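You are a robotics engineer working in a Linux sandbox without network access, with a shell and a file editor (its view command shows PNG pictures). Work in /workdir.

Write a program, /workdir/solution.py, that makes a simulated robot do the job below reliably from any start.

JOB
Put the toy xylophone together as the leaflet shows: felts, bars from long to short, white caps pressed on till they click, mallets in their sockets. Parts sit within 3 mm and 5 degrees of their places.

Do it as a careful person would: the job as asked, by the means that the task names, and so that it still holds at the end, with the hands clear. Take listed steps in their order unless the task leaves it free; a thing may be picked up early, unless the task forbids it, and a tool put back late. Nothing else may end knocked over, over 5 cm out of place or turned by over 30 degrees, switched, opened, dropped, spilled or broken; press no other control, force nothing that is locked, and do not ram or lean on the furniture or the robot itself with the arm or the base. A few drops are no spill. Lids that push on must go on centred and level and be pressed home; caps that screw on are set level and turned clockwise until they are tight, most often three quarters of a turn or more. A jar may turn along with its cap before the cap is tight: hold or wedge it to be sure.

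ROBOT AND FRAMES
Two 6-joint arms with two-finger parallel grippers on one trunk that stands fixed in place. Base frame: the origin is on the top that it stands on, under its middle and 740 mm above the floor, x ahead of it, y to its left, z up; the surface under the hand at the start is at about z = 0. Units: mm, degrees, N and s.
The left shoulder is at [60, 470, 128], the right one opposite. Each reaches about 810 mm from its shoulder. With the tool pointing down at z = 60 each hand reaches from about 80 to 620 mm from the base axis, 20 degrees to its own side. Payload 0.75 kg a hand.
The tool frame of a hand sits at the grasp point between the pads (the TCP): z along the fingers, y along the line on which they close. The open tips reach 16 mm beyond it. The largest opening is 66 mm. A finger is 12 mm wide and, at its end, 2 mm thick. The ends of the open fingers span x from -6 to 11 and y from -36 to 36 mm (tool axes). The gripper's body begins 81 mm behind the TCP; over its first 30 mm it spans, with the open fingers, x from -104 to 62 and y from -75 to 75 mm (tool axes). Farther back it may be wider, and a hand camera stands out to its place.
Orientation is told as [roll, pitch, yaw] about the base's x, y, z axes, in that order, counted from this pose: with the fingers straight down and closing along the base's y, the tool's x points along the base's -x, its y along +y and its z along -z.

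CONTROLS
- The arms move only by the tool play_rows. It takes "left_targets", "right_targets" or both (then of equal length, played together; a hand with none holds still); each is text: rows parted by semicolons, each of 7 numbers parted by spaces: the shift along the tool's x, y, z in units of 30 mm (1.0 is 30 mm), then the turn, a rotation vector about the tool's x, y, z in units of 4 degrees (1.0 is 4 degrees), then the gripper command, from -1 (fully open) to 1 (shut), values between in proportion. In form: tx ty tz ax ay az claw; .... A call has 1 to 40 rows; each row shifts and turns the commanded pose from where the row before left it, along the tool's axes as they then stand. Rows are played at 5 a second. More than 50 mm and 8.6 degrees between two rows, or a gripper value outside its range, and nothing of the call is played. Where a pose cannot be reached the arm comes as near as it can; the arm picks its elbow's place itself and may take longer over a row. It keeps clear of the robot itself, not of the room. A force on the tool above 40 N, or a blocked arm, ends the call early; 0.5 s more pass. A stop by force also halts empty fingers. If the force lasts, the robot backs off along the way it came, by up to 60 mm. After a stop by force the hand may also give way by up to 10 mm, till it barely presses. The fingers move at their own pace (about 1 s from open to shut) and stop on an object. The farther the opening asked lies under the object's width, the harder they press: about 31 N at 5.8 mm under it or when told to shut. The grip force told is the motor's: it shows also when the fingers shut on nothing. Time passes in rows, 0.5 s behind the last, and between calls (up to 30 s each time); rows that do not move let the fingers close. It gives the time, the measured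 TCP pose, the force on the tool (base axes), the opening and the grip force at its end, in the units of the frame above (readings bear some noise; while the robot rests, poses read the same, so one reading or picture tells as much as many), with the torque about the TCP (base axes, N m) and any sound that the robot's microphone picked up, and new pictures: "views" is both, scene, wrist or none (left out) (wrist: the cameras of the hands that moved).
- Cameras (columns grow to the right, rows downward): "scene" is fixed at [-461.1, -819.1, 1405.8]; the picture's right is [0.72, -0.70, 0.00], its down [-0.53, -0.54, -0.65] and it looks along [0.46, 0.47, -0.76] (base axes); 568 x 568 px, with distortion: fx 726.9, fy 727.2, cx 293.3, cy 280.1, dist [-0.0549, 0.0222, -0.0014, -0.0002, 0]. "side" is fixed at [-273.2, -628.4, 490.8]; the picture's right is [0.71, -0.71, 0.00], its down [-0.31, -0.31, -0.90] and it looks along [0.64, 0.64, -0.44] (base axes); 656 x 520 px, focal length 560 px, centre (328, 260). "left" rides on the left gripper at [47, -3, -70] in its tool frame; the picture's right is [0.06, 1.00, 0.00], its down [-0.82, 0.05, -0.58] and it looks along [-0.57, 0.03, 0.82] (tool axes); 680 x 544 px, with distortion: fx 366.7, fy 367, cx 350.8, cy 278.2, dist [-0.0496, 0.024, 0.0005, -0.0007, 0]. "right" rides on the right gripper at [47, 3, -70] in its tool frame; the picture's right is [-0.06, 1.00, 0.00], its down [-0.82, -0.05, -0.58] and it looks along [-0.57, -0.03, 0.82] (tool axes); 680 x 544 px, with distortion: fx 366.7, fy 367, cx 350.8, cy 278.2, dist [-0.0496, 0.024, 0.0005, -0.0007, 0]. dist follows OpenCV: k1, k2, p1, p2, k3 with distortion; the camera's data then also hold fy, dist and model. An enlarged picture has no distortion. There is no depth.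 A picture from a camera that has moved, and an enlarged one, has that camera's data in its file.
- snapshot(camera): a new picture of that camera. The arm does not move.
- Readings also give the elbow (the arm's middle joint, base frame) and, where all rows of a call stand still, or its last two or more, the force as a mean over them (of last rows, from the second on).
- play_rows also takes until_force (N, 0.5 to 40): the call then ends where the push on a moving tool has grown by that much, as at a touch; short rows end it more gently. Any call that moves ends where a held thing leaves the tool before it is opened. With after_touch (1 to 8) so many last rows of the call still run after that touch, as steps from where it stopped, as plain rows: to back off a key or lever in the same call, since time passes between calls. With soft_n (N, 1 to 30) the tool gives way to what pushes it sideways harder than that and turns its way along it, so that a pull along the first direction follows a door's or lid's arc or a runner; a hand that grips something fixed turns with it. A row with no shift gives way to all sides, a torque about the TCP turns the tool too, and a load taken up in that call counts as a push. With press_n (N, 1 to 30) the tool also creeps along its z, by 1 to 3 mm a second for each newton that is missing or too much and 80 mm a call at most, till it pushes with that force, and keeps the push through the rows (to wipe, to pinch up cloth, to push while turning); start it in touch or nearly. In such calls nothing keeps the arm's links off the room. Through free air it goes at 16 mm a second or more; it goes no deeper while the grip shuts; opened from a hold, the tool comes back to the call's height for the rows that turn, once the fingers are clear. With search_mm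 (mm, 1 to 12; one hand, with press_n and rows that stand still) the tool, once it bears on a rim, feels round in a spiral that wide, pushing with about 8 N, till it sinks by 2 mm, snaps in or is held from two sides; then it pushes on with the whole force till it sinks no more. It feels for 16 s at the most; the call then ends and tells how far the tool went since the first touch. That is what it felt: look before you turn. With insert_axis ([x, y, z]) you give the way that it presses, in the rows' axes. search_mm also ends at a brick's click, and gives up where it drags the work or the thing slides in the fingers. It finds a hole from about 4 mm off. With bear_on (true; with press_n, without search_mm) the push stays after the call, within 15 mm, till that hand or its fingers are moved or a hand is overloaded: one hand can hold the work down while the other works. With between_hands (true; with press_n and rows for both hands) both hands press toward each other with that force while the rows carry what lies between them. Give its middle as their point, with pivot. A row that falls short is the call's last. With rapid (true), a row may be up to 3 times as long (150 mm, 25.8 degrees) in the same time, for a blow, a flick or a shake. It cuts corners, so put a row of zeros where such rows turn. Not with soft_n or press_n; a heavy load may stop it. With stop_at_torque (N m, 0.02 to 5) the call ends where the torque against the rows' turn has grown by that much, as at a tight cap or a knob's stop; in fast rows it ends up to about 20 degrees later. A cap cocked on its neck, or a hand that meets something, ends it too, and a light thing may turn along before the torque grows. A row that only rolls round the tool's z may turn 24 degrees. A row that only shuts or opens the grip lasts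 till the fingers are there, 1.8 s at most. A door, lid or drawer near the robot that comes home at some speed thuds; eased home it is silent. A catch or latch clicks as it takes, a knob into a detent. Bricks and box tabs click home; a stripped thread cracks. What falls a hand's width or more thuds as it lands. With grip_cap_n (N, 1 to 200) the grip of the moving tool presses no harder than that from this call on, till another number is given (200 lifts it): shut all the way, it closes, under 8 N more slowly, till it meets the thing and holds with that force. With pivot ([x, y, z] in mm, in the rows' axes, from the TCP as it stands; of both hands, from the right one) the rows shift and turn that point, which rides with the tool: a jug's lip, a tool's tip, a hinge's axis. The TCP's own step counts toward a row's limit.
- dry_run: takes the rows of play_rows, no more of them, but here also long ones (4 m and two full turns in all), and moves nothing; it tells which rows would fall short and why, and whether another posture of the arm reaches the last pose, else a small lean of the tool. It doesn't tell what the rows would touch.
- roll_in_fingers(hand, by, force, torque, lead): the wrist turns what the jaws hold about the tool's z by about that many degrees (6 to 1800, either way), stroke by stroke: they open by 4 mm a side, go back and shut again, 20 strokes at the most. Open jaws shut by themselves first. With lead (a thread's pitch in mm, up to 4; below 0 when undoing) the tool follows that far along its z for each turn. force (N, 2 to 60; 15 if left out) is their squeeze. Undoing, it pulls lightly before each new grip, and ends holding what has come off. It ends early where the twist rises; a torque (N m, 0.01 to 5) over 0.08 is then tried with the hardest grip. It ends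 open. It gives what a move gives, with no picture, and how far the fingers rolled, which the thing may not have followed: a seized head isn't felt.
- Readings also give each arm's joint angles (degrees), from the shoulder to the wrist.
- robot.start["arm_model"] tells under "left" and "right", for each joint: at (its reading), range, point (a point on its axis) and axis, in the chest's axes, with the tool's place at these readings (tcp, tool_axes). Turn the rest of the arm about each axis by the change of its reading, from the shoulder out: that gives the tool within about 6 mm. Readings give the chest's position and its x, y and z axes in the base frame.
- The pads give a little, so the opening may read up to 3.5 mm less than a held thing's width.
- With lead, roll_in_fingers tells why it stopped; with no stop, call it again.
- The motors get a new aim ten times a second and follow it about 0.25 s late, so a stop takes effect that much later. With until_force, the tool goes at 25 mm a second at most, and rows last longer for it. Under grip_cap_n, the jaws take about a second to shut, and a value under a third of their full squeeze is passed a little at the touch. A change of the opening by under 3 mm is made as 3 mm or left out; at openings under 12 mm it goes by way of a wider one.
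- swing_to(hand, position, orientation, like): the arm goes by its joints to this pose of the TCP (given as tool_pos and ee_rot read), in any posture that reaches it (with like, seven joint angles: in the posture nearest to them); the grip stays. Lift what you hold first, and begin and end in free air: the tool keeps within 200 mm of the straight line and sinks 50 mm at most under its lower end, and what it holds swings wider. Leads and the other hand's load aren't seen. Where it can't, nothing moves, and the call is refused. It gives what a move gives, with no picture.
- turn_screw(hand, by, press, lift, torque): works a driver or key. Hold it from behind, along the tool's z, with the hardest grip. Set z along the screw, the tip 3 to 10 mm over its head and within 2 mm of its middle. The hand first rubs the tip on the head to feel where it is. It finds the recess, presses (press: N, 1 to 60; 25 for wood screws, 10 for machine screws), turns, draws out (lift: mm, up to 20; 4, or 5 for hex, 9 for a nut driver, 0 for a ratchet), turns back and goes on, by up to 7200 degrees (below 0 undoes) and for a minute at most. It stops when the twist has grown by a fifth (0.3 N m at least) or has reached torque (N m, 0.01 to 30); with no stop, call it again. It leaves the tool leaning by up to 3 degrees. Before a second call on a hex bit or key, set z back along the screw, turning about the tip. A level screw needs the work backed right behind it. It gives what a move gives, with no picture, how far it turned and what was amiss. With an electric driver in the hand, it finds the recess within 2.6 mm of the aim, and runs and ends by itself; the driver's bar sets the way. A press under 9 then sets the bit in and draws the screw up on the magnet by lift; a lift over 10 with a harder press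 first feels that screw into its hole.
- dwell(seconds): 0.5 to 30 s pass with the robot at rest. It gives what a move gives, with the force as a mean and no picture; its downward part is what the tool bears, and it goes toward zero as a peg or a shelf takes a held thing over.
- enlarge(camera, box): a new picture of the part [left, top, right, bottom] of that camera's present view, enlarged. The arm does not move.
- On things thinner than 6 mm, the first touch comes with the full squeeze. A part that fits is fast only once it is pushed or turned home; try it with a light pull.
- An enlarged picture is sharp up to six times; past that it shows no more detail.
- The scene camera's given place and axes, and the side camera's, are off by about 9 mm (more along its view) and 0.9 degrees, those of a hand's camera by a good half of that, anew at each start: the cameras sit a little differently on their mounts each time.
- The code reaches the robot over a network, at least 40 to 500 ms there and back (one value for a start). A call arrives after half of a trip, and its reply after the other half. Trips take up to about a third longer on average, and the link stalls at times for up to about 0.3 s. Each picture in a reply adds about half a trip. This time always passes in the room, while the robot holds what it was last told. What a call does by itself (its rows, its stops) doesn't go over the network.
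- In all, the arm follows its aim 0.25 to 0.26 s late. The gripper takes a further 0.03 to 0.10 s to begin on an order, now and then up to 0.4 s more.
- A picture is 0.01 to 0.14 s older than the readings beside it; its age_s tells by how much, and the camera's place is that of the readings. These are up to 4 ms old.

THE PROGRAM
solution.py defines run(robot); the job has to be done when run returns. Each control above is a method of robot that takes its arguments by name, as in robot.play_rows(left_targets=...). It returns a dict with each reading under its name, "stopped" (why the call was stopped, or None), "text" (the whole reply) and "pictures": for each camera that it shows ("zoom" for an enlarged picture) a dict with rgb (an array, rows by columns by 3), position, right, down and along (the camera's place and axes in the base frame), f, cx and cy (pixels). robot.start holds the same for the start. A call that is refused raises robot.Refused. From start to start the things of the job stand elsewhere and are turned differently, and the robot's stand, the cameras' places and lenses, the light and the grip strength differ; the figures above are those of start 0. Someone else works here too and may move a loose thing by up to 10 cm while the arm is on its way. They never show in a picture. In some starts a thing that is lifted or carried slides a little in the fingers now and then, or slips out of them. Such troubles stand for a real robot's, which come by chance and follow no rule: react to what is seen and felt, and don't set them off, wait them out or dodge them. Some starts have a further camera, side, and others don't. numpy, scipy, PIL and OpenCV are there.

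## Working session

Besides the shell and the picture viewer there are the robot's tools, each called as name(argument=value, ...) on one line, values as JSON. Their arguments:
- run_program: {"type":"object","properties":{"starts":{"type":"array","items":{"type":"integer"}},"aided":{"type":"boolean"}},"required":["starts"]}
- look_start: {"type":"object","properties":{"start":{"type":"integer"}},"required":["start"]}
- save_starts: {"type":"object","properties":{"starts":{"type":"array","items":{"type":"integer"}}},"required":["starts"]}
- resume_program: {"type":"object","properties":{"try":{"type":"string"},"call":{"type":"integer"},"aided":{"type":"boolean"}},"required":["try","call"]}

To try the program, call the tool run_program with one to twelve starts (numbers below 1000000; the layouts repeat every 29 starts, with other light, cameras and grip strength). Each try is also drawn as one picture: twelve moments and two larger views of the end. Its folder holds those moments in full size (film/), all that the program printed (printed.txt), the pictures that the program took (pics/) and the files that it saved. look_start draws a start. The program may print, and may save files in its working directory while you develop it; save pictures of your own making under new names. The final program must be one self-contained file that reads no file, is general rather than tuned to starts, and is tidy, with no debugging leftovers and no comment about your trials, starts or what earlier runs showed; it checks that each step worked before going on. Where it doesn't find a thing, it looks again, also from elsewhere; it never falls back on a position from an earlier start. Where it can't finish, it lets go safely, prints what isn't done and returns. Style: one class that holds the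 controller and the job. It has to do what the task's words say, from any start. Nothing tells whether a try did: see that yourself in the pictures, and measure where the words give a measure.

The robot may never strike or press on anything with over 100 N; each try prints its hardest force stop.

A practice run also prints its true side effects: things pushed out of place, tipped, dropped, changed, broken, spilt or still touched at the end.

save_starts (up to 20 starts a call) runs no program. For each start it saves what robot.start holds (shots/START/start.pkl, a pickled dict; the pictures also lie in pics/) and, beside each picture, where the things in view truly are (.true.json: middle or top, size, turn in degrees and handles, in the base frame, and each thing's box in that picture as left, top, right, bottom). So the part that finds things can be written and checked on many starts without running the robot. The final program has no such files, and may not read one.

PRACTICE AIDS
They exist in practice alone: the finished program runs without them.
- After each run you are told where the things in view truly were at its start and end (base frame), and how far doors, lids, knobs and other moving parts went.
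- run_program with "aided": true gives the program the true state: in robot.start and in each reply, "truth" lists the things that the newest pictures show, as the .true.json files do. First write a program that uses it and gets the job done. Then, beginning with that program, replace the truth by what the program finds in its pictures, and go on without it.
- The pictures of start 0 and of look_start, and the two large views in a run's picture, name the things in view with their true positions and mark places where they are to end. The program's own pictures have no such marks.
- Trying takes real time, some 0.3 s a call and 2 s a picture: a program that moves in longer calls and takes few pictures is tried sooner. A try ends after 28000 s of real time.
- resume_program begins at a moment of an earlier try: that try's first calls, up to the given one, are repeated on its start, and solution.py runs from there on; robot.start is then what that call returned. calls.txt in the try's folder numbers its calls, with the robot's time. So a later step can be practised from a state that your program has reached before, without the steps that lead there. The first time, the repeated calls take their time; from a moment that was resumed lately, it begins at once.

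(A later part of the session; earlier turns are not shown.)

View /workdir/v/sc0.png

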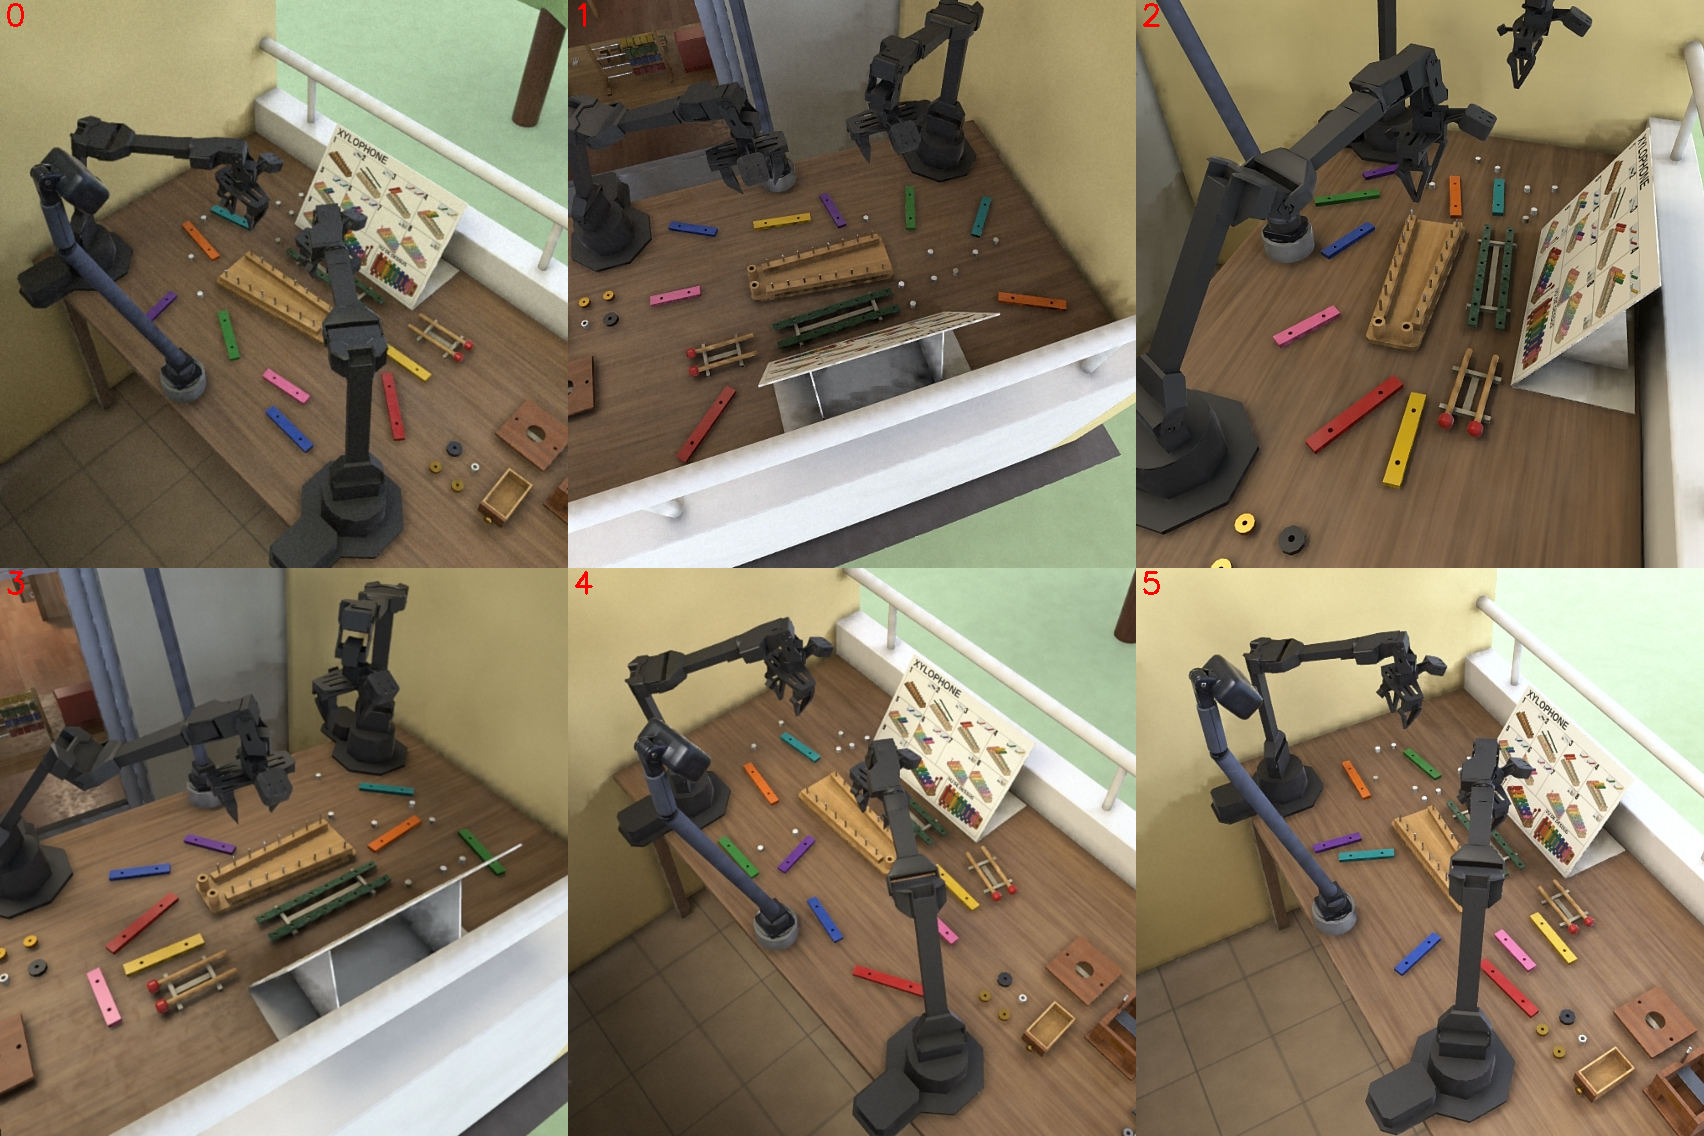

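View /workdir/v/sc1.png

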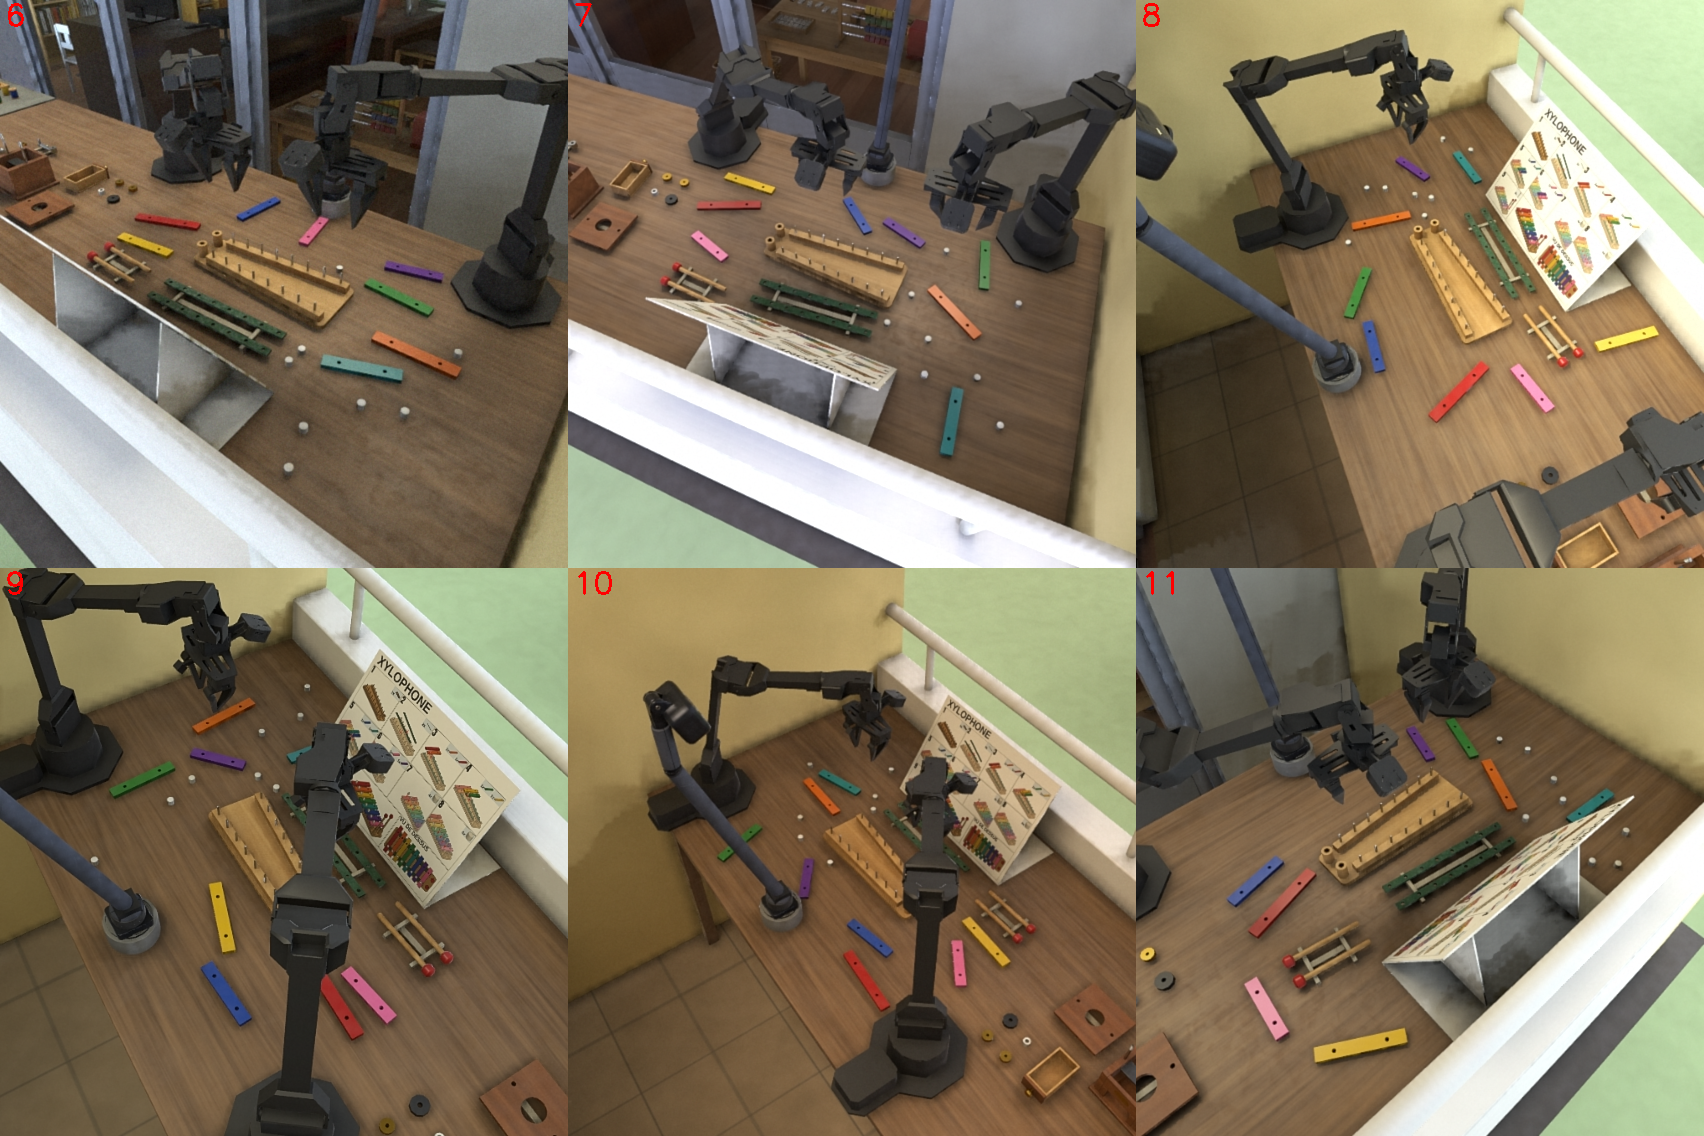

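```bash
cd /workdir; python3 -c "
import json,glob
for s in range(29):
    th={}
    for f in glob.glob(f'shots/{s}/pics/*.true.json'):
        for t in json.load(open(f))['things']:
            th[(t['name'],tuple(t['centre']))]=t
    out=[]
    for (n,c),t in th.items():
        nm=n.replace(' xylophone bar','').replace('xylophone ','').replace('wooden ','').replace(' strip','').replace('pin ','')
        out.append(f'{nm}({c[0]:.0f},{c[1]:.0f},{t[\"yaw\"]:.0f})')
    print(s,' '.join(out))
    if s in (0,1,5,9): print('   ',sorted(set((n,tuple(t['size']),tuple(t['foot_top_z'])) for (n,c),t in th.items())))
"
```

```text
0 frame(334,22,-83) felt(456,-10,-90) felt(504,-10,-90) red(301,-369,51) orange(313,328,82) yellow(409,-302,-87) green(163,35,62) teal(434,335,-77) blue(93,-251,-92) purple(86,216,12) pink(162,-167,98) mallet(500,-326,-175) mallet(544,-322,5) cap(563,234,-103) cap(256,295,-41) cap(193,179,136)
    [('blue xylophone bar', (131.0, 24.0, 10.0), (0.0, 10.0)), ('felt strip', (292.0, 16.0, 5.0), (10.0, 15.0)), ('green xylophone bar', (147.0, 24.0, 10.0), (0.0, 10.0)), ('orange xylophone bar', (160.0, 24.0, 10.0), (0.0, 10.0)), ('pin cap', (14.0, 14.0, 14.0), (0.0, 14.0)), ('pink xylophone bar', (120.0, 24.0, 10.0), (0.0, 10.0)), ('purple xylophone bar', (124.0, 24.0, 10.0), (0.0, 10.0)), ('red xylophone bar', (170.0, 24.0, 10.0), (0.0, 10.0)), ('teal xylophone bar', (139.0, 24.0, 10.0), (0.0, 10.0)), ('wooden mallet', (22.0, 22.0, 152.0), (2.0, 28.0)), ('xylophone frame', (348.0, 131.0, 55.0), (0.0, 55.0)), ('yellow xylophone bar', (151.0, 24.0, 10.0), (0.0, 10.0))]
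1 frame(343,26,-94) felt(459,27,-89) felt(507,27,-89) red(631,-299,-47) orange(589,480,-117) yellow(159,-27,-98) green(224,313,160) teal(314,483,-39) blue(106,-258,-119) purple(165,112,-172) pink(300,-326,86) mallet(468,-241,180) mallet(512,-241,0) cap(400,480,-128) cap(446,202,172) cap(223,187,-65)
    [('blue xylophone bar', (131.0, 24.0, 10.0), (0.0, 10.0)), ('felt strip', (292.0, 16.0, 5.0), (10.0, 15.0)), ('green xylophone bar', (147.0, 24.0, 10.0), (0.0, 10.0)), ('orange xylophone bar', (160.0, 24.0, 10.0), (0.0, 10.0)), ('pin cap', (14.0, 14.0, 14.0), (0.0, 14.0)), ('pink xylophone bar', (120.0, 24.0, 10.0), (0.0, 10.0)), ('purple xylophone bar', (124.0, 24.0, 10.0), (0.0, 10.0)), ('red xylophone bar', (170.0, 24.0, 10.0), (0.0, 10.0)), ('teal xylophone bar', (139.0, 24.0, 10.0), (0.0, 10.0)), ('wooden mallet', (22.0, 22.0, 152.0), (2.0, 28.0)), ('xylophone frame', (348.0, 131.0, 55.0), (0.0, 55.0)), ('yellow xylophone bar', (151.0, 24.0, 10.0), (0.0, 10.0))]
2 frame(278,-22,-88) felt(394,26,-85) felt(442,31,-85) red(276,-334,-121) orange(285,269,104) yellow(360,-353,-88) green(49,194,-150) teal(382,296,-81) blue(109,51,-115) purple(100,331,41) pink(130,-193,54) mallet(412,-250,178) mallet(457,-252,-2) cap(303,441,59) cap(222,296,66) cap(200,236,-71)
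3 frame(319,23,-89) felt(428,64,-89) felt(476,66,-89) red(313,-275,-68) orange(366,315,-81) yellow(408,-266,-93) green(512,443,171) teal(221,402,48) blue(176,-239,69) purple(174,-71,-140) pink(436,-390,-177) mallet(468,-241,180) mallet(512,-241,0) cap(512,330,109) cap(302,419,-78) cap(83,282,54)
4 frame(346,120,-91) felt(455,92,-93) felt(503,89,-93) red(116,-267,-59) orange(238,394,-98) yellow(402,-182,-92) green(52,232,90) teal(402,432,-83) blue(105,-49,-99) purple(170,145,14) pink(298,-230,-91) mallet(474,-207,165) mallet(517,-218,-15) cap(516,342,90) cap(110,216,-172) cap(479,355,-87)
5 frame(312,30,-92) felt(421,50,-92) felt(469,48,-92) red(246,-359,-81) orange(250,406,-94) yellow(409,-301,-90) green(442,373,-81) teal(150,137,-23) blue(119,-186,-161) purple(104,213,-8) pink(314,-286,-85) mallet(461,-243,179) mallet(506,-244,-1) cap(426,251,173) cap(376,243,133) cap(569,323,97)
    [('blue xylophone bar', (131.0, 24.0, 10.0), (0.0, 10.0)), ('felt strip', (292.0, 16.0, 5.0), (10.0, 15.0)), ('green xylophone bar', (147.0, 24.0, 10.0), (0.0, 10.0)), ('orange xylophone bar', (160.0, 24.0, 10.0), (0.0, 10.0)), ('pin cap', (14.0, 14.0, 14.0), (0.0, 14.0)), ('pink xylophone bar', (120.0, 24.0, 10.0), (0.0, 10.0)), ('purple xylophone bar', (124.0, 24.0, 10.0), (0.0, 10.0)), ('red xylophone bar', (170.0, 24.0, 10.0), (0.0, 10.0)), ('teal xylophone bar', (139.0, 24.0, 10.0), (0.0, 10.0)), ('wooden mallet', (22.0, 22.0, 152.0), (2.0, 28.0)), ('xylophone frame', (348.0, 131.0, 55.0), (0.0, 55.0)), ('yellow xylophone bar', (151.0, 24.0, 10.0), (0.0, 10.0))]
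6 frame(324,56,-88) felt(452,45,-86) felt(500,49,-86) red(303,-281,-69) orange(332,397,-87) yellow(402,-247,-82) green(212,302,-92) teal(416,338,-68) blue(120,-140,172) purple(118,290,-74) pink(120,31,10) mallet(464,-227,180) mallet(509,-227,0) cap(638,351,91) cap(479,230,-118) cap(453,439,56)
7 frame(342,13,-92) felt(451,20,-86) felt(499,23,-86) red(273,-324,113) orange(360,324,58) yellow(180,-314,-91) green(199,361,-168) teal(605,390,6) blue(173,7,-132) purple(181,141,-109) pink(412,-298,-109) mallet(507,-265,176) mallet(552,-268,-4) cap(281,462,112) cap(450,291,109) cap(197,260,-165)
8 frame(340,121,93) felt(455,156,-92) felt(503,154,-92) red(227,-150,-157) orange(239,377,-8) yellow(633,-191,172) green(108,181,-127) teal(543,473,92) blue(93,27,-97) purple(394,533,-68) pink(373,-207,-80) mallet(454,-118,-173) mallet(498,-113,7) cap(243,509,-11) cap(530,617,53) cap(397,400,165)
9 frame(295,-5,-93) felt(406,-10,-90) felt(454,-10,-90) red(246,-299,-92) orange(409,415,-173) yellow(155,-59,-108) green(166,330,-177) teal(538,219,177) blue(88,-199,94) purple(334,302,131) pink(302,-329,-82) mallet(414,-282,-176) mallet(459,-278,4) cap(457,325,143) cap(192,245,87) cap(-3,180,70)
    [('blue xylophone bar', (131.0, 24.0, 10.0), (0.0, 10.0)), ('felt strip', (292.0, 16.0, 5.0), (10.0, 15.0)), ('green xylophone bar', (147.0, 24.0, 10.0), (0.0, 10.0)), ('orange xylophone bar', (160.0, 24.0, 10.0), (0.0, 10.0)), ('pin cap', (14.0, 14.0, 14.0), (0.0, 14.0)), ('pink xylophone bar', (120.0, 24.0, 10.0), (0.0, 10.0)), ('purple xylophone bar', (124.0, 24.0, 10.0), (0.0, 10.0)), ('red xylophone bar', (170.0, 24.0, 10.0), (0.0, 10.0)), ('teal xylophone bar', (139.0, 24.0, 10.0), (0.0, 10.0)), ('wooden mallet', (22.0, 22.0, 152.0), (2.0, 28.0)), ('xylophone frame', (348.0, 131.0, 55.0), (0.0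, 55.0)), ('yellow xylophone bar', (151.0, 24.0, 10.0), (0.0, 10.0))]
10 frame(280,-12,-90) felt(406,-10,-90) felt(454,-10,-90) red(65,-268,-94) orange(294,289,-90) yellow(355,-344,-91) green(26,266,18) teal(366,306,-72) blue(137,-179,-79) purple(108,62,-128) pink(265,-354,-124) mallet(414,-318,-177) mallet(458,-316,3) cap(203,250,23) cap(383,161,-36) cap(183,69,-136)
11 frame(322,48,-90) felt(449,72,-97) felt(496,66,-97) red(317,-234,-75) orange(380,308,-24) yellow(635,-289,-120) green(210,356,-20) teal(565,414,-93) blue(239,-248,101) purple(156,265,-17) pink(477,-372,175) mallet(445,-231,171) mallet(488,-237,-9) cap(348,445,-25) cap(456,415,137) cap(701,327,148)
12 frame(312,40,-79) felt(455,51,-93) felt(503,48,-93) red(72,-145,70) orange(329,339,-65) yellow(412,-245,-91) green(108,245,27) teal(591,453,140) blue(165,-311,-21) purple(355,489,-148) pink(250,-226,-7) mallet(462,-244,-176) mallet(507,-241,4) cap(74,341,-147) cap(642,274,-63) cap(459,371,55)
13 frame(313,33,-94) felt(456,40,-90) felt(504,40,-90) red(308,-285,-81) orange(337,388,-81) yellow(94,-215,52) green(218,365,-177) teal(571,348,76) blue(224,-283,-95) purple(149,-30,82) pink(391,-313,118) mallet(490,-272,162) mallet(532,-286,-18) cap(323,498,122) cap(435,262,16) cap(247,270,115)
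14 frame(280,-12,-90) felt(412,10,-87) felt(459,12,-87) red(269,-355,-93) orange(319,287,-82) yellow(172,-337,-88) green(27,328,22) teal(278,452,-15) blue(52,-146,-12) purple(166,24,-98) pink(332,-409,-72) mallet(420,-291,-177) mallet(465,-288,3) cap(457,321,-101) cap(391,381,-75) cap(257,316,24)
15 frame(342,118,-91) felt(444,114,-93) felt(492,112,-93) red(263,-173,-75) orange(451,469,155) yellow(410,-153,-86) green(230,524,161) teal(506,614,-135) blue(145,-138,64) purple(183,270,96) pink(357,-206,-95) mallet(475,-192,-168) mallet(519,-182,12) cap(602,568,111) cap(455,354,-149) cap(590,510,-164)
16 frame(330,138,-90) felt(456,140,-90) felt(504,140,-90) red(118,72,177) orange(381,419,-88) yellow(406,-145,-91) green(210,494,-45) teal(399,602,-81) blue(102,-93,-24) purple(122,175,-6) pink(284,-137,-99) mallet(467,-154,175) mallet(511,-158,-5) cap(559,397,75) cap(436,363,-46) cap(426,311,-3)
17 frame(330,38,-90) felt(455,19,-91) felt(503,18,-91) red(163,-256,169) orange(351,259,7) yellow(425,-282,-70) green(278,464,-122) teal(27,152,-47) blue(179,-23,-9) purple(170,270,-82) pink(306,-239,-118) mallet(511,-270,-168) mallet(555,-261,12) cap(440,201,83) cap(416,454,-88) cap(416,352,-132)
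18 frame(355,61,-91) felt(463,36,-90) felt(511,36,-90) red(285,-285,-99) orange(99,117,119) yellow(178,-85,89) green(218,349,-52) teal(417,350,-177) blue(93,-242,70) purple(636,333,71) pink(353,-212,-80) mallet(430,-281,165) mallet(473,-292,-15) cap(396,400,106) cap(357,283,-106) cap(300,312,87)
19 frame(263,36,-87) felt(375,49,-94) felt(423,46,-94) red(244,-293,-96) orange(78,225,-101) yellow(361,-269,-83) green(544,301,-92) teal(373,307,-65) blue(80,-115,82) purple(286,512,17) pink(303,-242,-97) mallet(418,-241,180) mallet(462,-241,0) cap(195,362,160) cap(439,272,157) cap(231,266,-173)
20 frame(259,24,-90) felt(370,58,-88) felt(418,59,-88) red(305,-284,-80) orange(312,410,86) yellow(363,-310,-89) green(106,198,-88) teal(372,236,178) blue(198,-368,131) purple(251,331,-84) pink(48,-193,125) mallet(418,-333,177) mallet(462,-335,-3) cap(466,176,-84) cap(202,393,-121) cap(446,420,-20)
21 frame(294,29,-90) felt(430,61,-93) felt(478,58,-93) red(310,-251,-89) orange(452,519,10) yellow(87,10,-79) green(104,275,-93) teal(395,325,-127) blue(161,-256,105) purple(315,377,-89) pink(373,-265,-92) mallet(473,-242,148) mallet(510,-266,-32) cap(485,285,-10) cap(222,228,139) cap(500,359,159)
22 frame(355,47,-89) felt(459,29,-91) felt(507,29,-91) red(178,-198,77) orange(271,453,105) yellow(164,-355,175) green(172,46,-51) teal(119,213,-68) blue(191,-67,-6) purple(475,508,16) pink(276,-224,-61) mallet(441,-290,-176) mallet(485,-287,4) cap(442,303,152) cap(236,206,101) cap(245,239,-11)
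23 frame(321,26,-93) felt(437,23,-90) felt(485,23,-90) red(306,-303,-82) orange(147,12,-167) yellow(168,-294,-172) green(246,352,-87) teal(450,371,141) blue(150,-122,95) purple(323,531,-178) pink(610,-276,-105) mallet(372,-295,-175) mallet(417,-291,5) cap(495,231,22) cap(204,144,72) cap(639,360,8)
24 frame(281,-18,-99) felt(418,-25,-89) felt(466,-24,-89) red(258,-337,85) orange(316,321,-91) yellow(335,-310,-67) green(221,276,126) teal(373,309,-86) blue(49,-126,-131) purple(47,199,142) pink(493,-435,23) mallet(418,-291,180) mallet(462,-291,0) cap(364,426,-66) cap(519,263,-170) cap(437,316,-143)
25 frame(273,41,-88) felt(394,21,-93) felt(442,19,-93) red(252,-245,-92) orange(261,311,-49) yellow(364,-249,-93) green(476,498,151) teal(38,182,-67) blue(138,-129,-66) purple(122,43,83) pink(308,-310,90) mallet(430,-291,-162) mallet(472,-277,18) cap(457,314,90) cap(393,288,-77) cap(149,181,-172)
26 frame(278,54,84) felt(458,22,-93) felt(506,20,-93) red(104,-183,-172) orange(350,344,-90) yellow(365,-274,-66) green(173,311,-5) teal(420,381,98) blue(204,-371,142) purple(275,326,-91) pink(413,-440,151) mallet(466,-240,-178) mallet(511,-238,2) cap(475,309,58) cap(476,521,158) cap(532,333,-61)
27 frame(333,47,-94) felt(451,17,-93) felt(499,15,-93) red(266,-297,-72) orange(620,364,-57) yellow(422,-241,-91) green(303,332,-140) teal(402,330,-86) blue(62,-240,81) purple(179,220,-105) pink(362,-279,-91) mallet(474,-285,-179) mallet(519,-284,1) cap(491,535,7) cap(213,55,89) cap(495,309,-149)
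28 frame(342,5,-89) felt(454,-10,-90) felt(502,-11,-90) red(283,-321,-87) orange(80,293,-25) yellow(424,-314,-93) green(229,280,105) teal(381,512,29) blue(179,-262,114) purple(235,422,174) pink(345,-270,-107) mallet(486,-329,-166) mallet(529,-318,14) cap(450,268,-109) cap(442,219,-10) cap(461,349,92)
```

```bash
cd /workdir; cat > solution.py <<'EOF'
import numpy as np, cv2
def run(robot):
    def save(n,p): cv2.imwrite(n+'.png',p['rgb'][:,:,::-1])
    r=robot.swing_to(hand='right',position=[250,-250,300],orientation=[0,0,0])
    print(r['text'])
    r=robot.swing_to(hand='left',position=[400,30,230],orientation=[0,-25,0])
    print(r['text'])
    r=robot.snapshot(camera='left'); save('a0',r['pictures']['left'])
    print(r['text'])
    for i,b in enumerate([[0,0,340,272],[340,0,680,272],[0,272,340,544],[340,272,680,544]]):
        r=robot.enlarge(camera='left',box=b); save(f'z{i}',r['pictures']['zoom'])
        print(r['text'], {k:(v if k!='rgb' else v.shape) for k,v in r['pictures']['zoom'].items()})
    r=robot.swing_to(hand='left',position=[250,250,300],orientation=[0,0,0])
    r=robot.snapshot(camera='scene'); save('s0',r['pictures']['scene'])
    r=robot.enlarge(camera='scene',box=[290,115,480,305]); save('s1',r['pictures']['zoom'])
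    print(r['text'], {k:(v if k!='rgb' else v.shape) for k,v in r['pictures']['zoom'].items()})
EOF
```

```text
(no output)
```

run_program(starts=[0])

```text
start 0: the program ran to its end; ended at 9 s after 10 calls; force stops 0; side effects: none; picture: runs/003_start0/film.png
truly, at the start (base frame, mm): xylophone frame middle [334.0, 22.0, 28.0], turned -83.0 degrees; felt strip middle [456.0, -10.0, 13.0], turned -90.0 degrees; felt strip middle [504.0, -10.0, 13.0], turned -90.0 degrees; red xylophone bar middle [301.0, -369.0, 5.0], turned 51.0 degrees; orange xylophone bar middle [313.0, 328.0, 5.0], turned 82.0 degrees; yellow xylophone bar middle [409.0, -302.0, 5.0], turned -87.0 degrees; green xylophone bar middle [163.0, 35.0, 5.0], turned 62.0 degrees; teal xylophone bar middle [434.0, 335.0, 5.0], turned -77.0 degrees; blue xylophone bar middle [93.0, -251.0, 5.0], turned -92.0 degrees; purple xylophone bar middle [86.0, 216.0, 5.0], turned 12.0 degrees; pink xylophone bar middle [162.0, -167.0, 5.0], turned 98.0 degrees; wooden mallet middle [500.0, -326.0, 15.0], turned -175.0 degrees; wooden mallet middle [544.0, -322.0, 15.0], turned 5.0 degrees; pin cap middle [563.0, 234.0, 7.0], turned -103.0 degrees; pin cap middle [256.0, 295.0, 7.0], turned -41.0 degrees; pin cap middle [193.0, 179.0, 7.0], turned 136.0 degrees
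truly, at the end (base frame, mm): xylophone frame middle [334.0, 22.0, 28.0], turned -83.0 degrees; felt strip middle [456.0, -10.0, 13.0], turned -90.0 degrees; felt strip middle [504.0, -10.0, 13.0], turned -90.0 degrees; red xylophone bar middle [301.0, -369.0, 5.0], turned 51.0 degrees; orange xylophone bar middle [313.0, 328.0, 5.0], turned 82.0 degrees; yellow xylophone bar middle [409.0, -302.0, 5.0], turned -87.0 degrees; green xylophone bar middle [163.0, 35.0, 5.0], turned 62.0 degrees; teal xylophone bar middle [434.0, 335.0, 5.0], turned -77.0 degrees; blue xylophone bar middle [93.0, -251.0, 5.0], turned -92.0 degrees; purple xylophone bar middle [86.0, 216.0, 5.0], turned 12.0 degrees; pink xylophone bar middle [162.0, -167.0, 5.0], turned 98.0 degrees; wooden mallet middle [500.0, -326.0, 15.0], turned -175.0 degrees; wooden mallet middle [544.0, -322.0, 15.0], turned 5.0 degrees; pin cap middle [563.0, 234.0, 7.0], turned -103.0 degrees; pin cap middle [256.0, 295.0, 7.0], turned -41.0 degrees; pin cap middle [193.0, 179.0, 7.0], turned 136.0 degrees
9]
right_ee_rot: [-0.6, 0.5, 0.2]
right_force: [5.4, 7.1, 4.4]
right_wrist_torque: [0.27, -0.12, 0.0]
right_grip_width: 66.0
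right_gripper_force: 0.1
right_joint angles: [49.4, -10.5, 0.0, 88.8, 0.0, 102.5, 49.1]
right_elbow: [63.0, -466.9, 434.1]
chest position: [0.2, 0.1, 127.9]
chest axes: [[1.0, 0.0, 0.0], [0.0, 1.0, 0.0], [0.0, 0.0, 1.0]]
t: 3.2
left_tool_pos: [397.8, 31.4, 220.5]
left_ee_rot: [1.0, -23.8, -0.8]
left_force: [-8.3, 15.0, -6.1]
left_wrist_torque: [0.05, 0.2, 0.02]
left_grip_width: 66.0
left_gripper_force: 0.2
left_joint angles: [59.7, 33.9, 0.0, 44.7, -20.7, 89.6, 57.1]
left_elbow: [169.1, 283.0, 344.0]
right_tool_pos: [252.0, -246.4, 294.5]
right_ee_rot: [-0.7, 0.6, 0.2]
right_force: [5.5, 7.7, 4.9]
right_wrist_torque: [0.28, -0.12, 0.04]
right_grip_width: 66.0
right_gripper_force: 0.0
right_joint angles: [49.4, -10.5, 0.0, 88.9, 0.0, 102.5, 49.1]
right_elbow: [63.0, -466.9, 434.1]
chest position: [0.2, 0.1, 127.9]
chest axes: [[1.0, 0.0, 0.0], [0.0, 1.0, 0.0], [0.0, 0.0, 1.0]]
taken
1.95 times; it has an f, cx and cy of its own {'position': array([328.5,  27.9, 264.8]), 'right': array([-0.0542,  0.9985, -0.0102]), 'down': array([0.5085, 0.0364, 0.8603]), 'along': array([ 0.8593,  0.0415, -0.5097]), 'f': 715.7, 'cx': 701.1, 'cy': 557.0, 'age_s': 0.114, 'rgb': (545, 680, 3)}
1.94 times; it has an f, cx and cy of its own {'position': array([328.5,  27.9, 264.8]), 'right': array([-0.0542,  0.9985, -0.0102]), 'down': array([0.5085, 0.0364, 0.8603]), 'along': array([ 0.8593,  0.0415, -0.5097]), 'f': 713.2, 'cx': 21.2, 'cy': 556.2, 'age_s': 0.097, 'rgb': (545, 680, 3)}
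1.95 times; it has an f, cx and cy of its own {'position': array([328.5,  27.9, 264.8]), 'right': array([-0.0542,  0.9985, -0.0102]), 'down': array([0.5084, 0.0364, 0.8603]), 'along': array([ 0.8593,  0.0415, -0.5097]), 'f': 715.8, 'cx': 701.1, 'cy': 13.9, 'age_s': 0.117, 'rgb': (545, 680, 3)}
1.95 times; it has an f, cx and cy of its own {'position': array([328.5,  27.9, 264.8]), 'right': array([-0.0542,  0.9985, -0.0102]), 'down': array([0.5084, 0.0364, 0.8603]), 'along': array([ 0.8593,  0.0415, -0.5097]), 'f': 714.1, 'cx': 21.0, 'cy': 14.3, 'age_s': 0.104, 'rgb': (545, 680, 3)}
2.97 times; it has an f, cx and cy of its own {'position': array([-461.1, -819.1, 1405.8]), 'right': array([ 0.718 , -0.6961,  0.    ]), 'down': array([-0.5262, -0.5427, -0.6547]), 'along': array([ 0.4557,  0.47  , -0.7559]), 'f': 2161.1, 'cx': 9.6, 'cy': 493.2, 'age_s': 0.12, 'rgb': (568, 568, 3)}
```

```bash
cd /workdir; ls -R runs/003_start0 | head -50; cat runs/003_start0/calls.txt; python3 -c "
import cv2,numpy as np
d='runs/003_start0/'
z=[cv2.imread(d+f'z{i}.png') for i in range(4)]
im=np.vstack([np.hstack(z[:2]),np.hstack(z[2:])])[::-1,::-1]
cv2.imwrite('v/leaf.png',im)
"
```

```text
runs/003_start0:
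a0.png
calls.txt
film
film.png
pics
printed.txt
s0.png
s1.png
solution.py
z0.png
z1.png
z2.png
z3.png

runs/003_start0/film:
00_0s.png
01_0s.png
02_5s.png
03_5s.png
04_5s.png
05_5s.png
06_8s.png
07_8s.png
08_8s.png
09_8s.png
10_9s.png
11_9s.png

runs/003_start0/pics:
000_left.json
000_left.png
000_right.json
000_right.png
000_scene.json
000_scene.png
000_side.json
000_side.png
003_left.json
003_left.png
004_zoom.json
004_zoom.png
005_zoom.json
005_zoom.png
006_zoom.json
006_zoom.png
008_zoom.json
008_zoom.png
010_scene.json
010_scene.png
1 1.4 s swing_to
2 3.2 s swing_to
3 3.5 s snapshot
4 4.0 s enlarge
5 4.6 s enlarge
6 5.1 s enlarge
7 5.6 s enlarge
8 7.7 s swing_to
9 8.1 s snapshot
10 8.6 s enlarge
```

View /workdir/v/leaf.png

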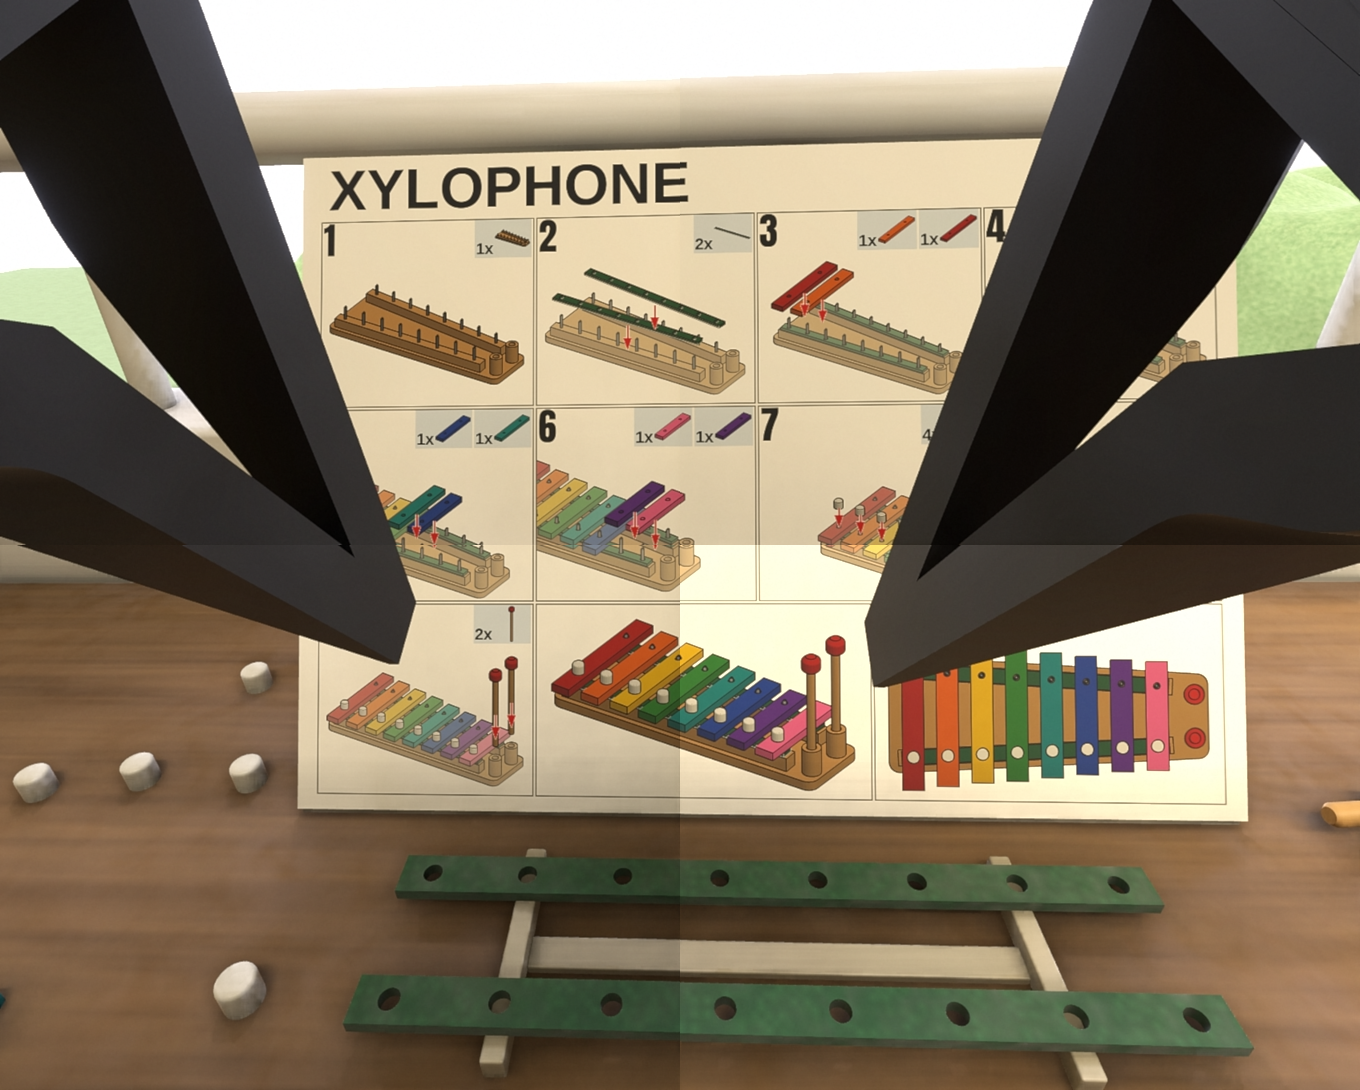

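View /workdir/runs/003_start0/film.png

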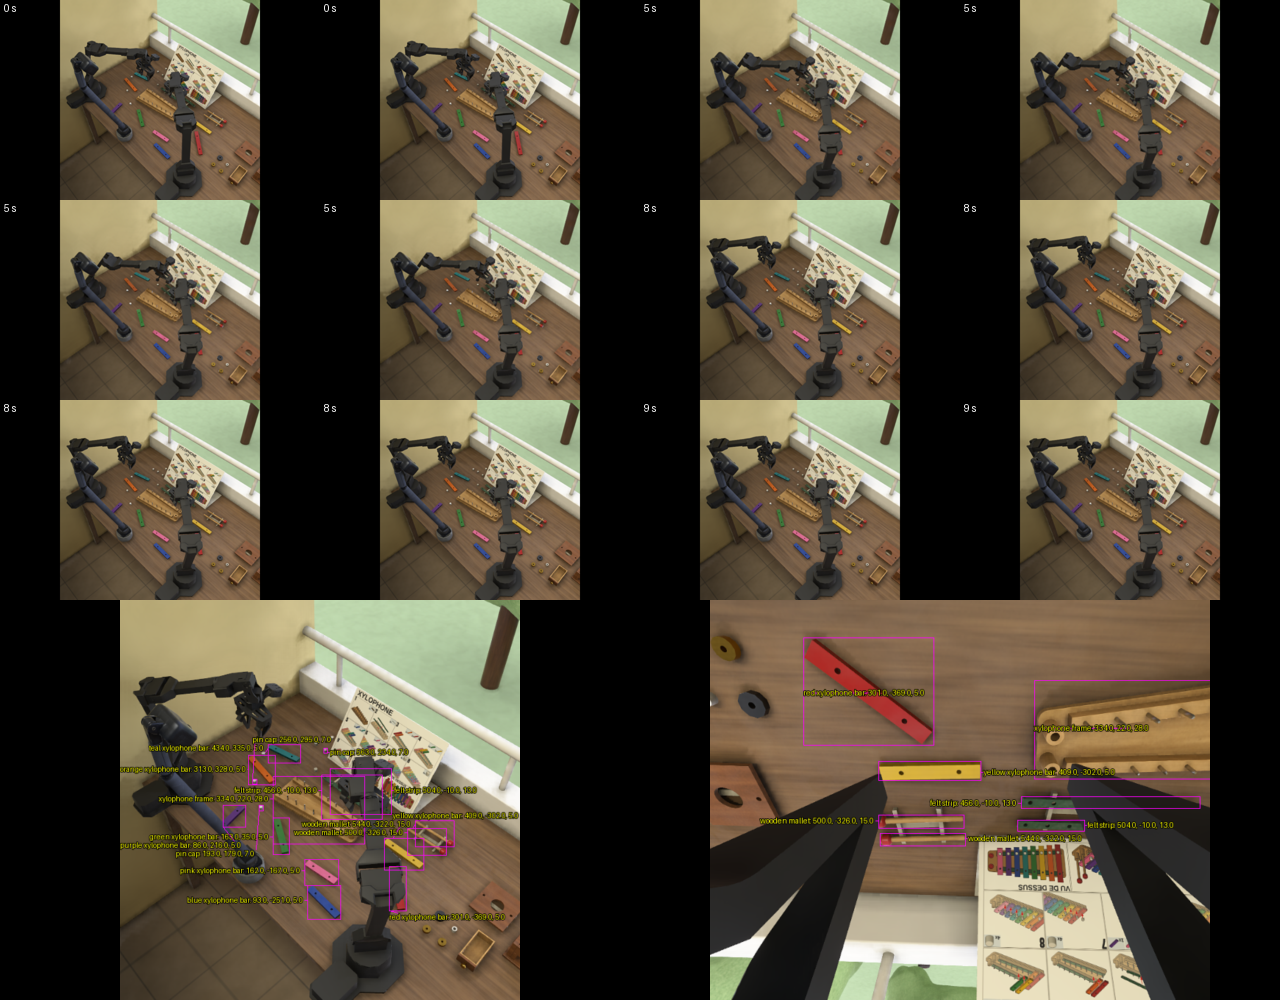

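```bash
cd /workdir
cat > lib0.py <<'EOF'
import numpy as np, cv2, pickle, time
from scipy.spatial.transform import Rotation as Rot
R0=np.diag([-1.,1,-1])
def rpy2R(a): return Rot.from_euler('xyz',a,degrees=True).as_matrix()@R0
def R2rpy(R): return Rot.from_matrix(R@R0).as_euler('xyz',degrees=True)
class X:
    def __init__(s,robot):
        s.r=robot; s.last=robot.start; s.log=[]
        s.cmd={h:s.pose(h) for h in('left','right')}; s.g={'left':-1,'right':-1}
        s.n=0
    def pose(s,h): return np.array(s.last[h+'_tool_pos'],float),rpy2R(s.last[h+'_ee_rot'])
    def rec(s,tag,r):
        if 'left_tool_pos' in r: s.last=r
        s.log.append((tag,{k:v for k,v in r.items() if k!='pictures'},{h:(s.cmd[h][0].copy(),s.cmd[h][1].copy()) for h in s.cmd}))
    def rows(s,h,p,R,step=30,n=None):
        p0,Ra=s.cmd[h]; p=np.array(p,float)
        rv=Rot.from_matrix(Ra.T@R).as_rotvec()
        n=n or int(max(1,np.ceil(np.linalg.norm(p-p0)/step),np.ceil(np.degrees(np.linalg.norm(rv))/8)))
        out=[]
        for i in range(n):
            Ri=Ra@Rot.from_rotvec(rv*i/n).as_matrix()
            out.append(list(Ri.T@(p-p0)/n/30)+list(np.degrees(rv)/n/4)+[s.g[h]])
        s.cmd[h]=(p,R)
        return out
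    def play(s,h,rows,tag='',**k):
        r=s.r.play_rows(**{h+'_targets':';'.join(' '.join('%.5f'%v for v in row) for row in rows)},**k)
        s.rec(tag,r); return r
    def move(s,h,p,rpy=None,hold=0,step=30,**k):
        R=s.cmd[h][1] if rpy is None else (rpy if np.ndim(rpy)==2 else rpy2R(rpy))
        return s.play(h,s.rows(h,p,R,step)+[[0]*6+[s.g[h]]]*hold,**k)
    def swing(s,h,p,rpy,**k):
        r=s.r.swing_to(hand=h,position=list(map(float,p)),orientation=list(map(float,rpy)),**k); s.cmd[h]=(np.array(p,float),rpy2R(rpy)); s.rec('swing',r); return r
    def show(s,h,tag=''):
        p,R=s.pose(h); pc,Rc=s.cmd[h]; l=s.last
        print(tag,'t',l['t'],'pos',p,'err',np.round(p-pc,1),'roterr',np.round(np.degrees(Rot.from_matrix(R@Rc.T).as_rotvec()),1),'F',l[h+'_force'],'w',l[h+'_grip_width'],'q',l[h+'_joint angles'],l['stopped'] or '')
    def snap(s,h,name,box=None):
        r=s.r.snapshot(camera=h) if box is None else s.r.enlarge(camera=h,box=box)
        p=r['pictures'][h if box is None else 'zoom']
        cv2.imwrite(name+'.png',p['rgb'][:,:,::-1])
        pickle.dump(dict(cam={k:v for k,v in p.items() if k!='rgb'},read={k:v for k,v in s.last.items() if k not in('pictures','text')},reply={k:v for k,v in r.items() if k not in('pictures',)},hand=h),open(name+'.pkl','wb'))
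        return p
    def done(s): pickle.dump(s.log,open('log.pkl','wb'))
EOF
cat > e1.py <<'EOF'
def run(robot):
    x=X(robot); h='left'
    x.show(h,'start')
    for i in range(2): x.play(h,[[0]*6+[-1]]*2); x.show(h,'zero')
    x.move('right',[250,-300,250],[0,0,0])
    x.move(h,[300,100,120],[0,0,0]); x.show(h,'mv')
    for i in range(2): x.play(h,[[0]*6+[-1]]*2); x.show(h,'zero')
    for ax in range(3):
        for sg,n in((1,8),(-1,10)):
            for i in range(n):
                d=np.zeros(3); d[ax]=sg*1.0
                x.move(h,x.cmd[h][0]+d); x.show(h,f'ax{ax} {sg}')
    x.move(h,[290,100,120],[0,0,0],hold=2); x.snap(h,'f0')
    x.move(h,[330,30,150],[0,20,0],hold=2); x.snap(h,'f1')
    x.move(h,[330,130,90],[0,10,0],hold=2); x.snap(h,'f2')
    x.snap(h,'f2z',[250,30,430,174])
    x.move(h,[320,150,120],[0,0,-90],hold=2); x.snap(h,'f3')
    x.move(h,[200,100,80],[0,-35,0],hold=2); x.snap(h,'f4'); x.show(h)
    x.done()
EOF
cat lib0.py e1.py > solution.py
```

```text
(no output)
```

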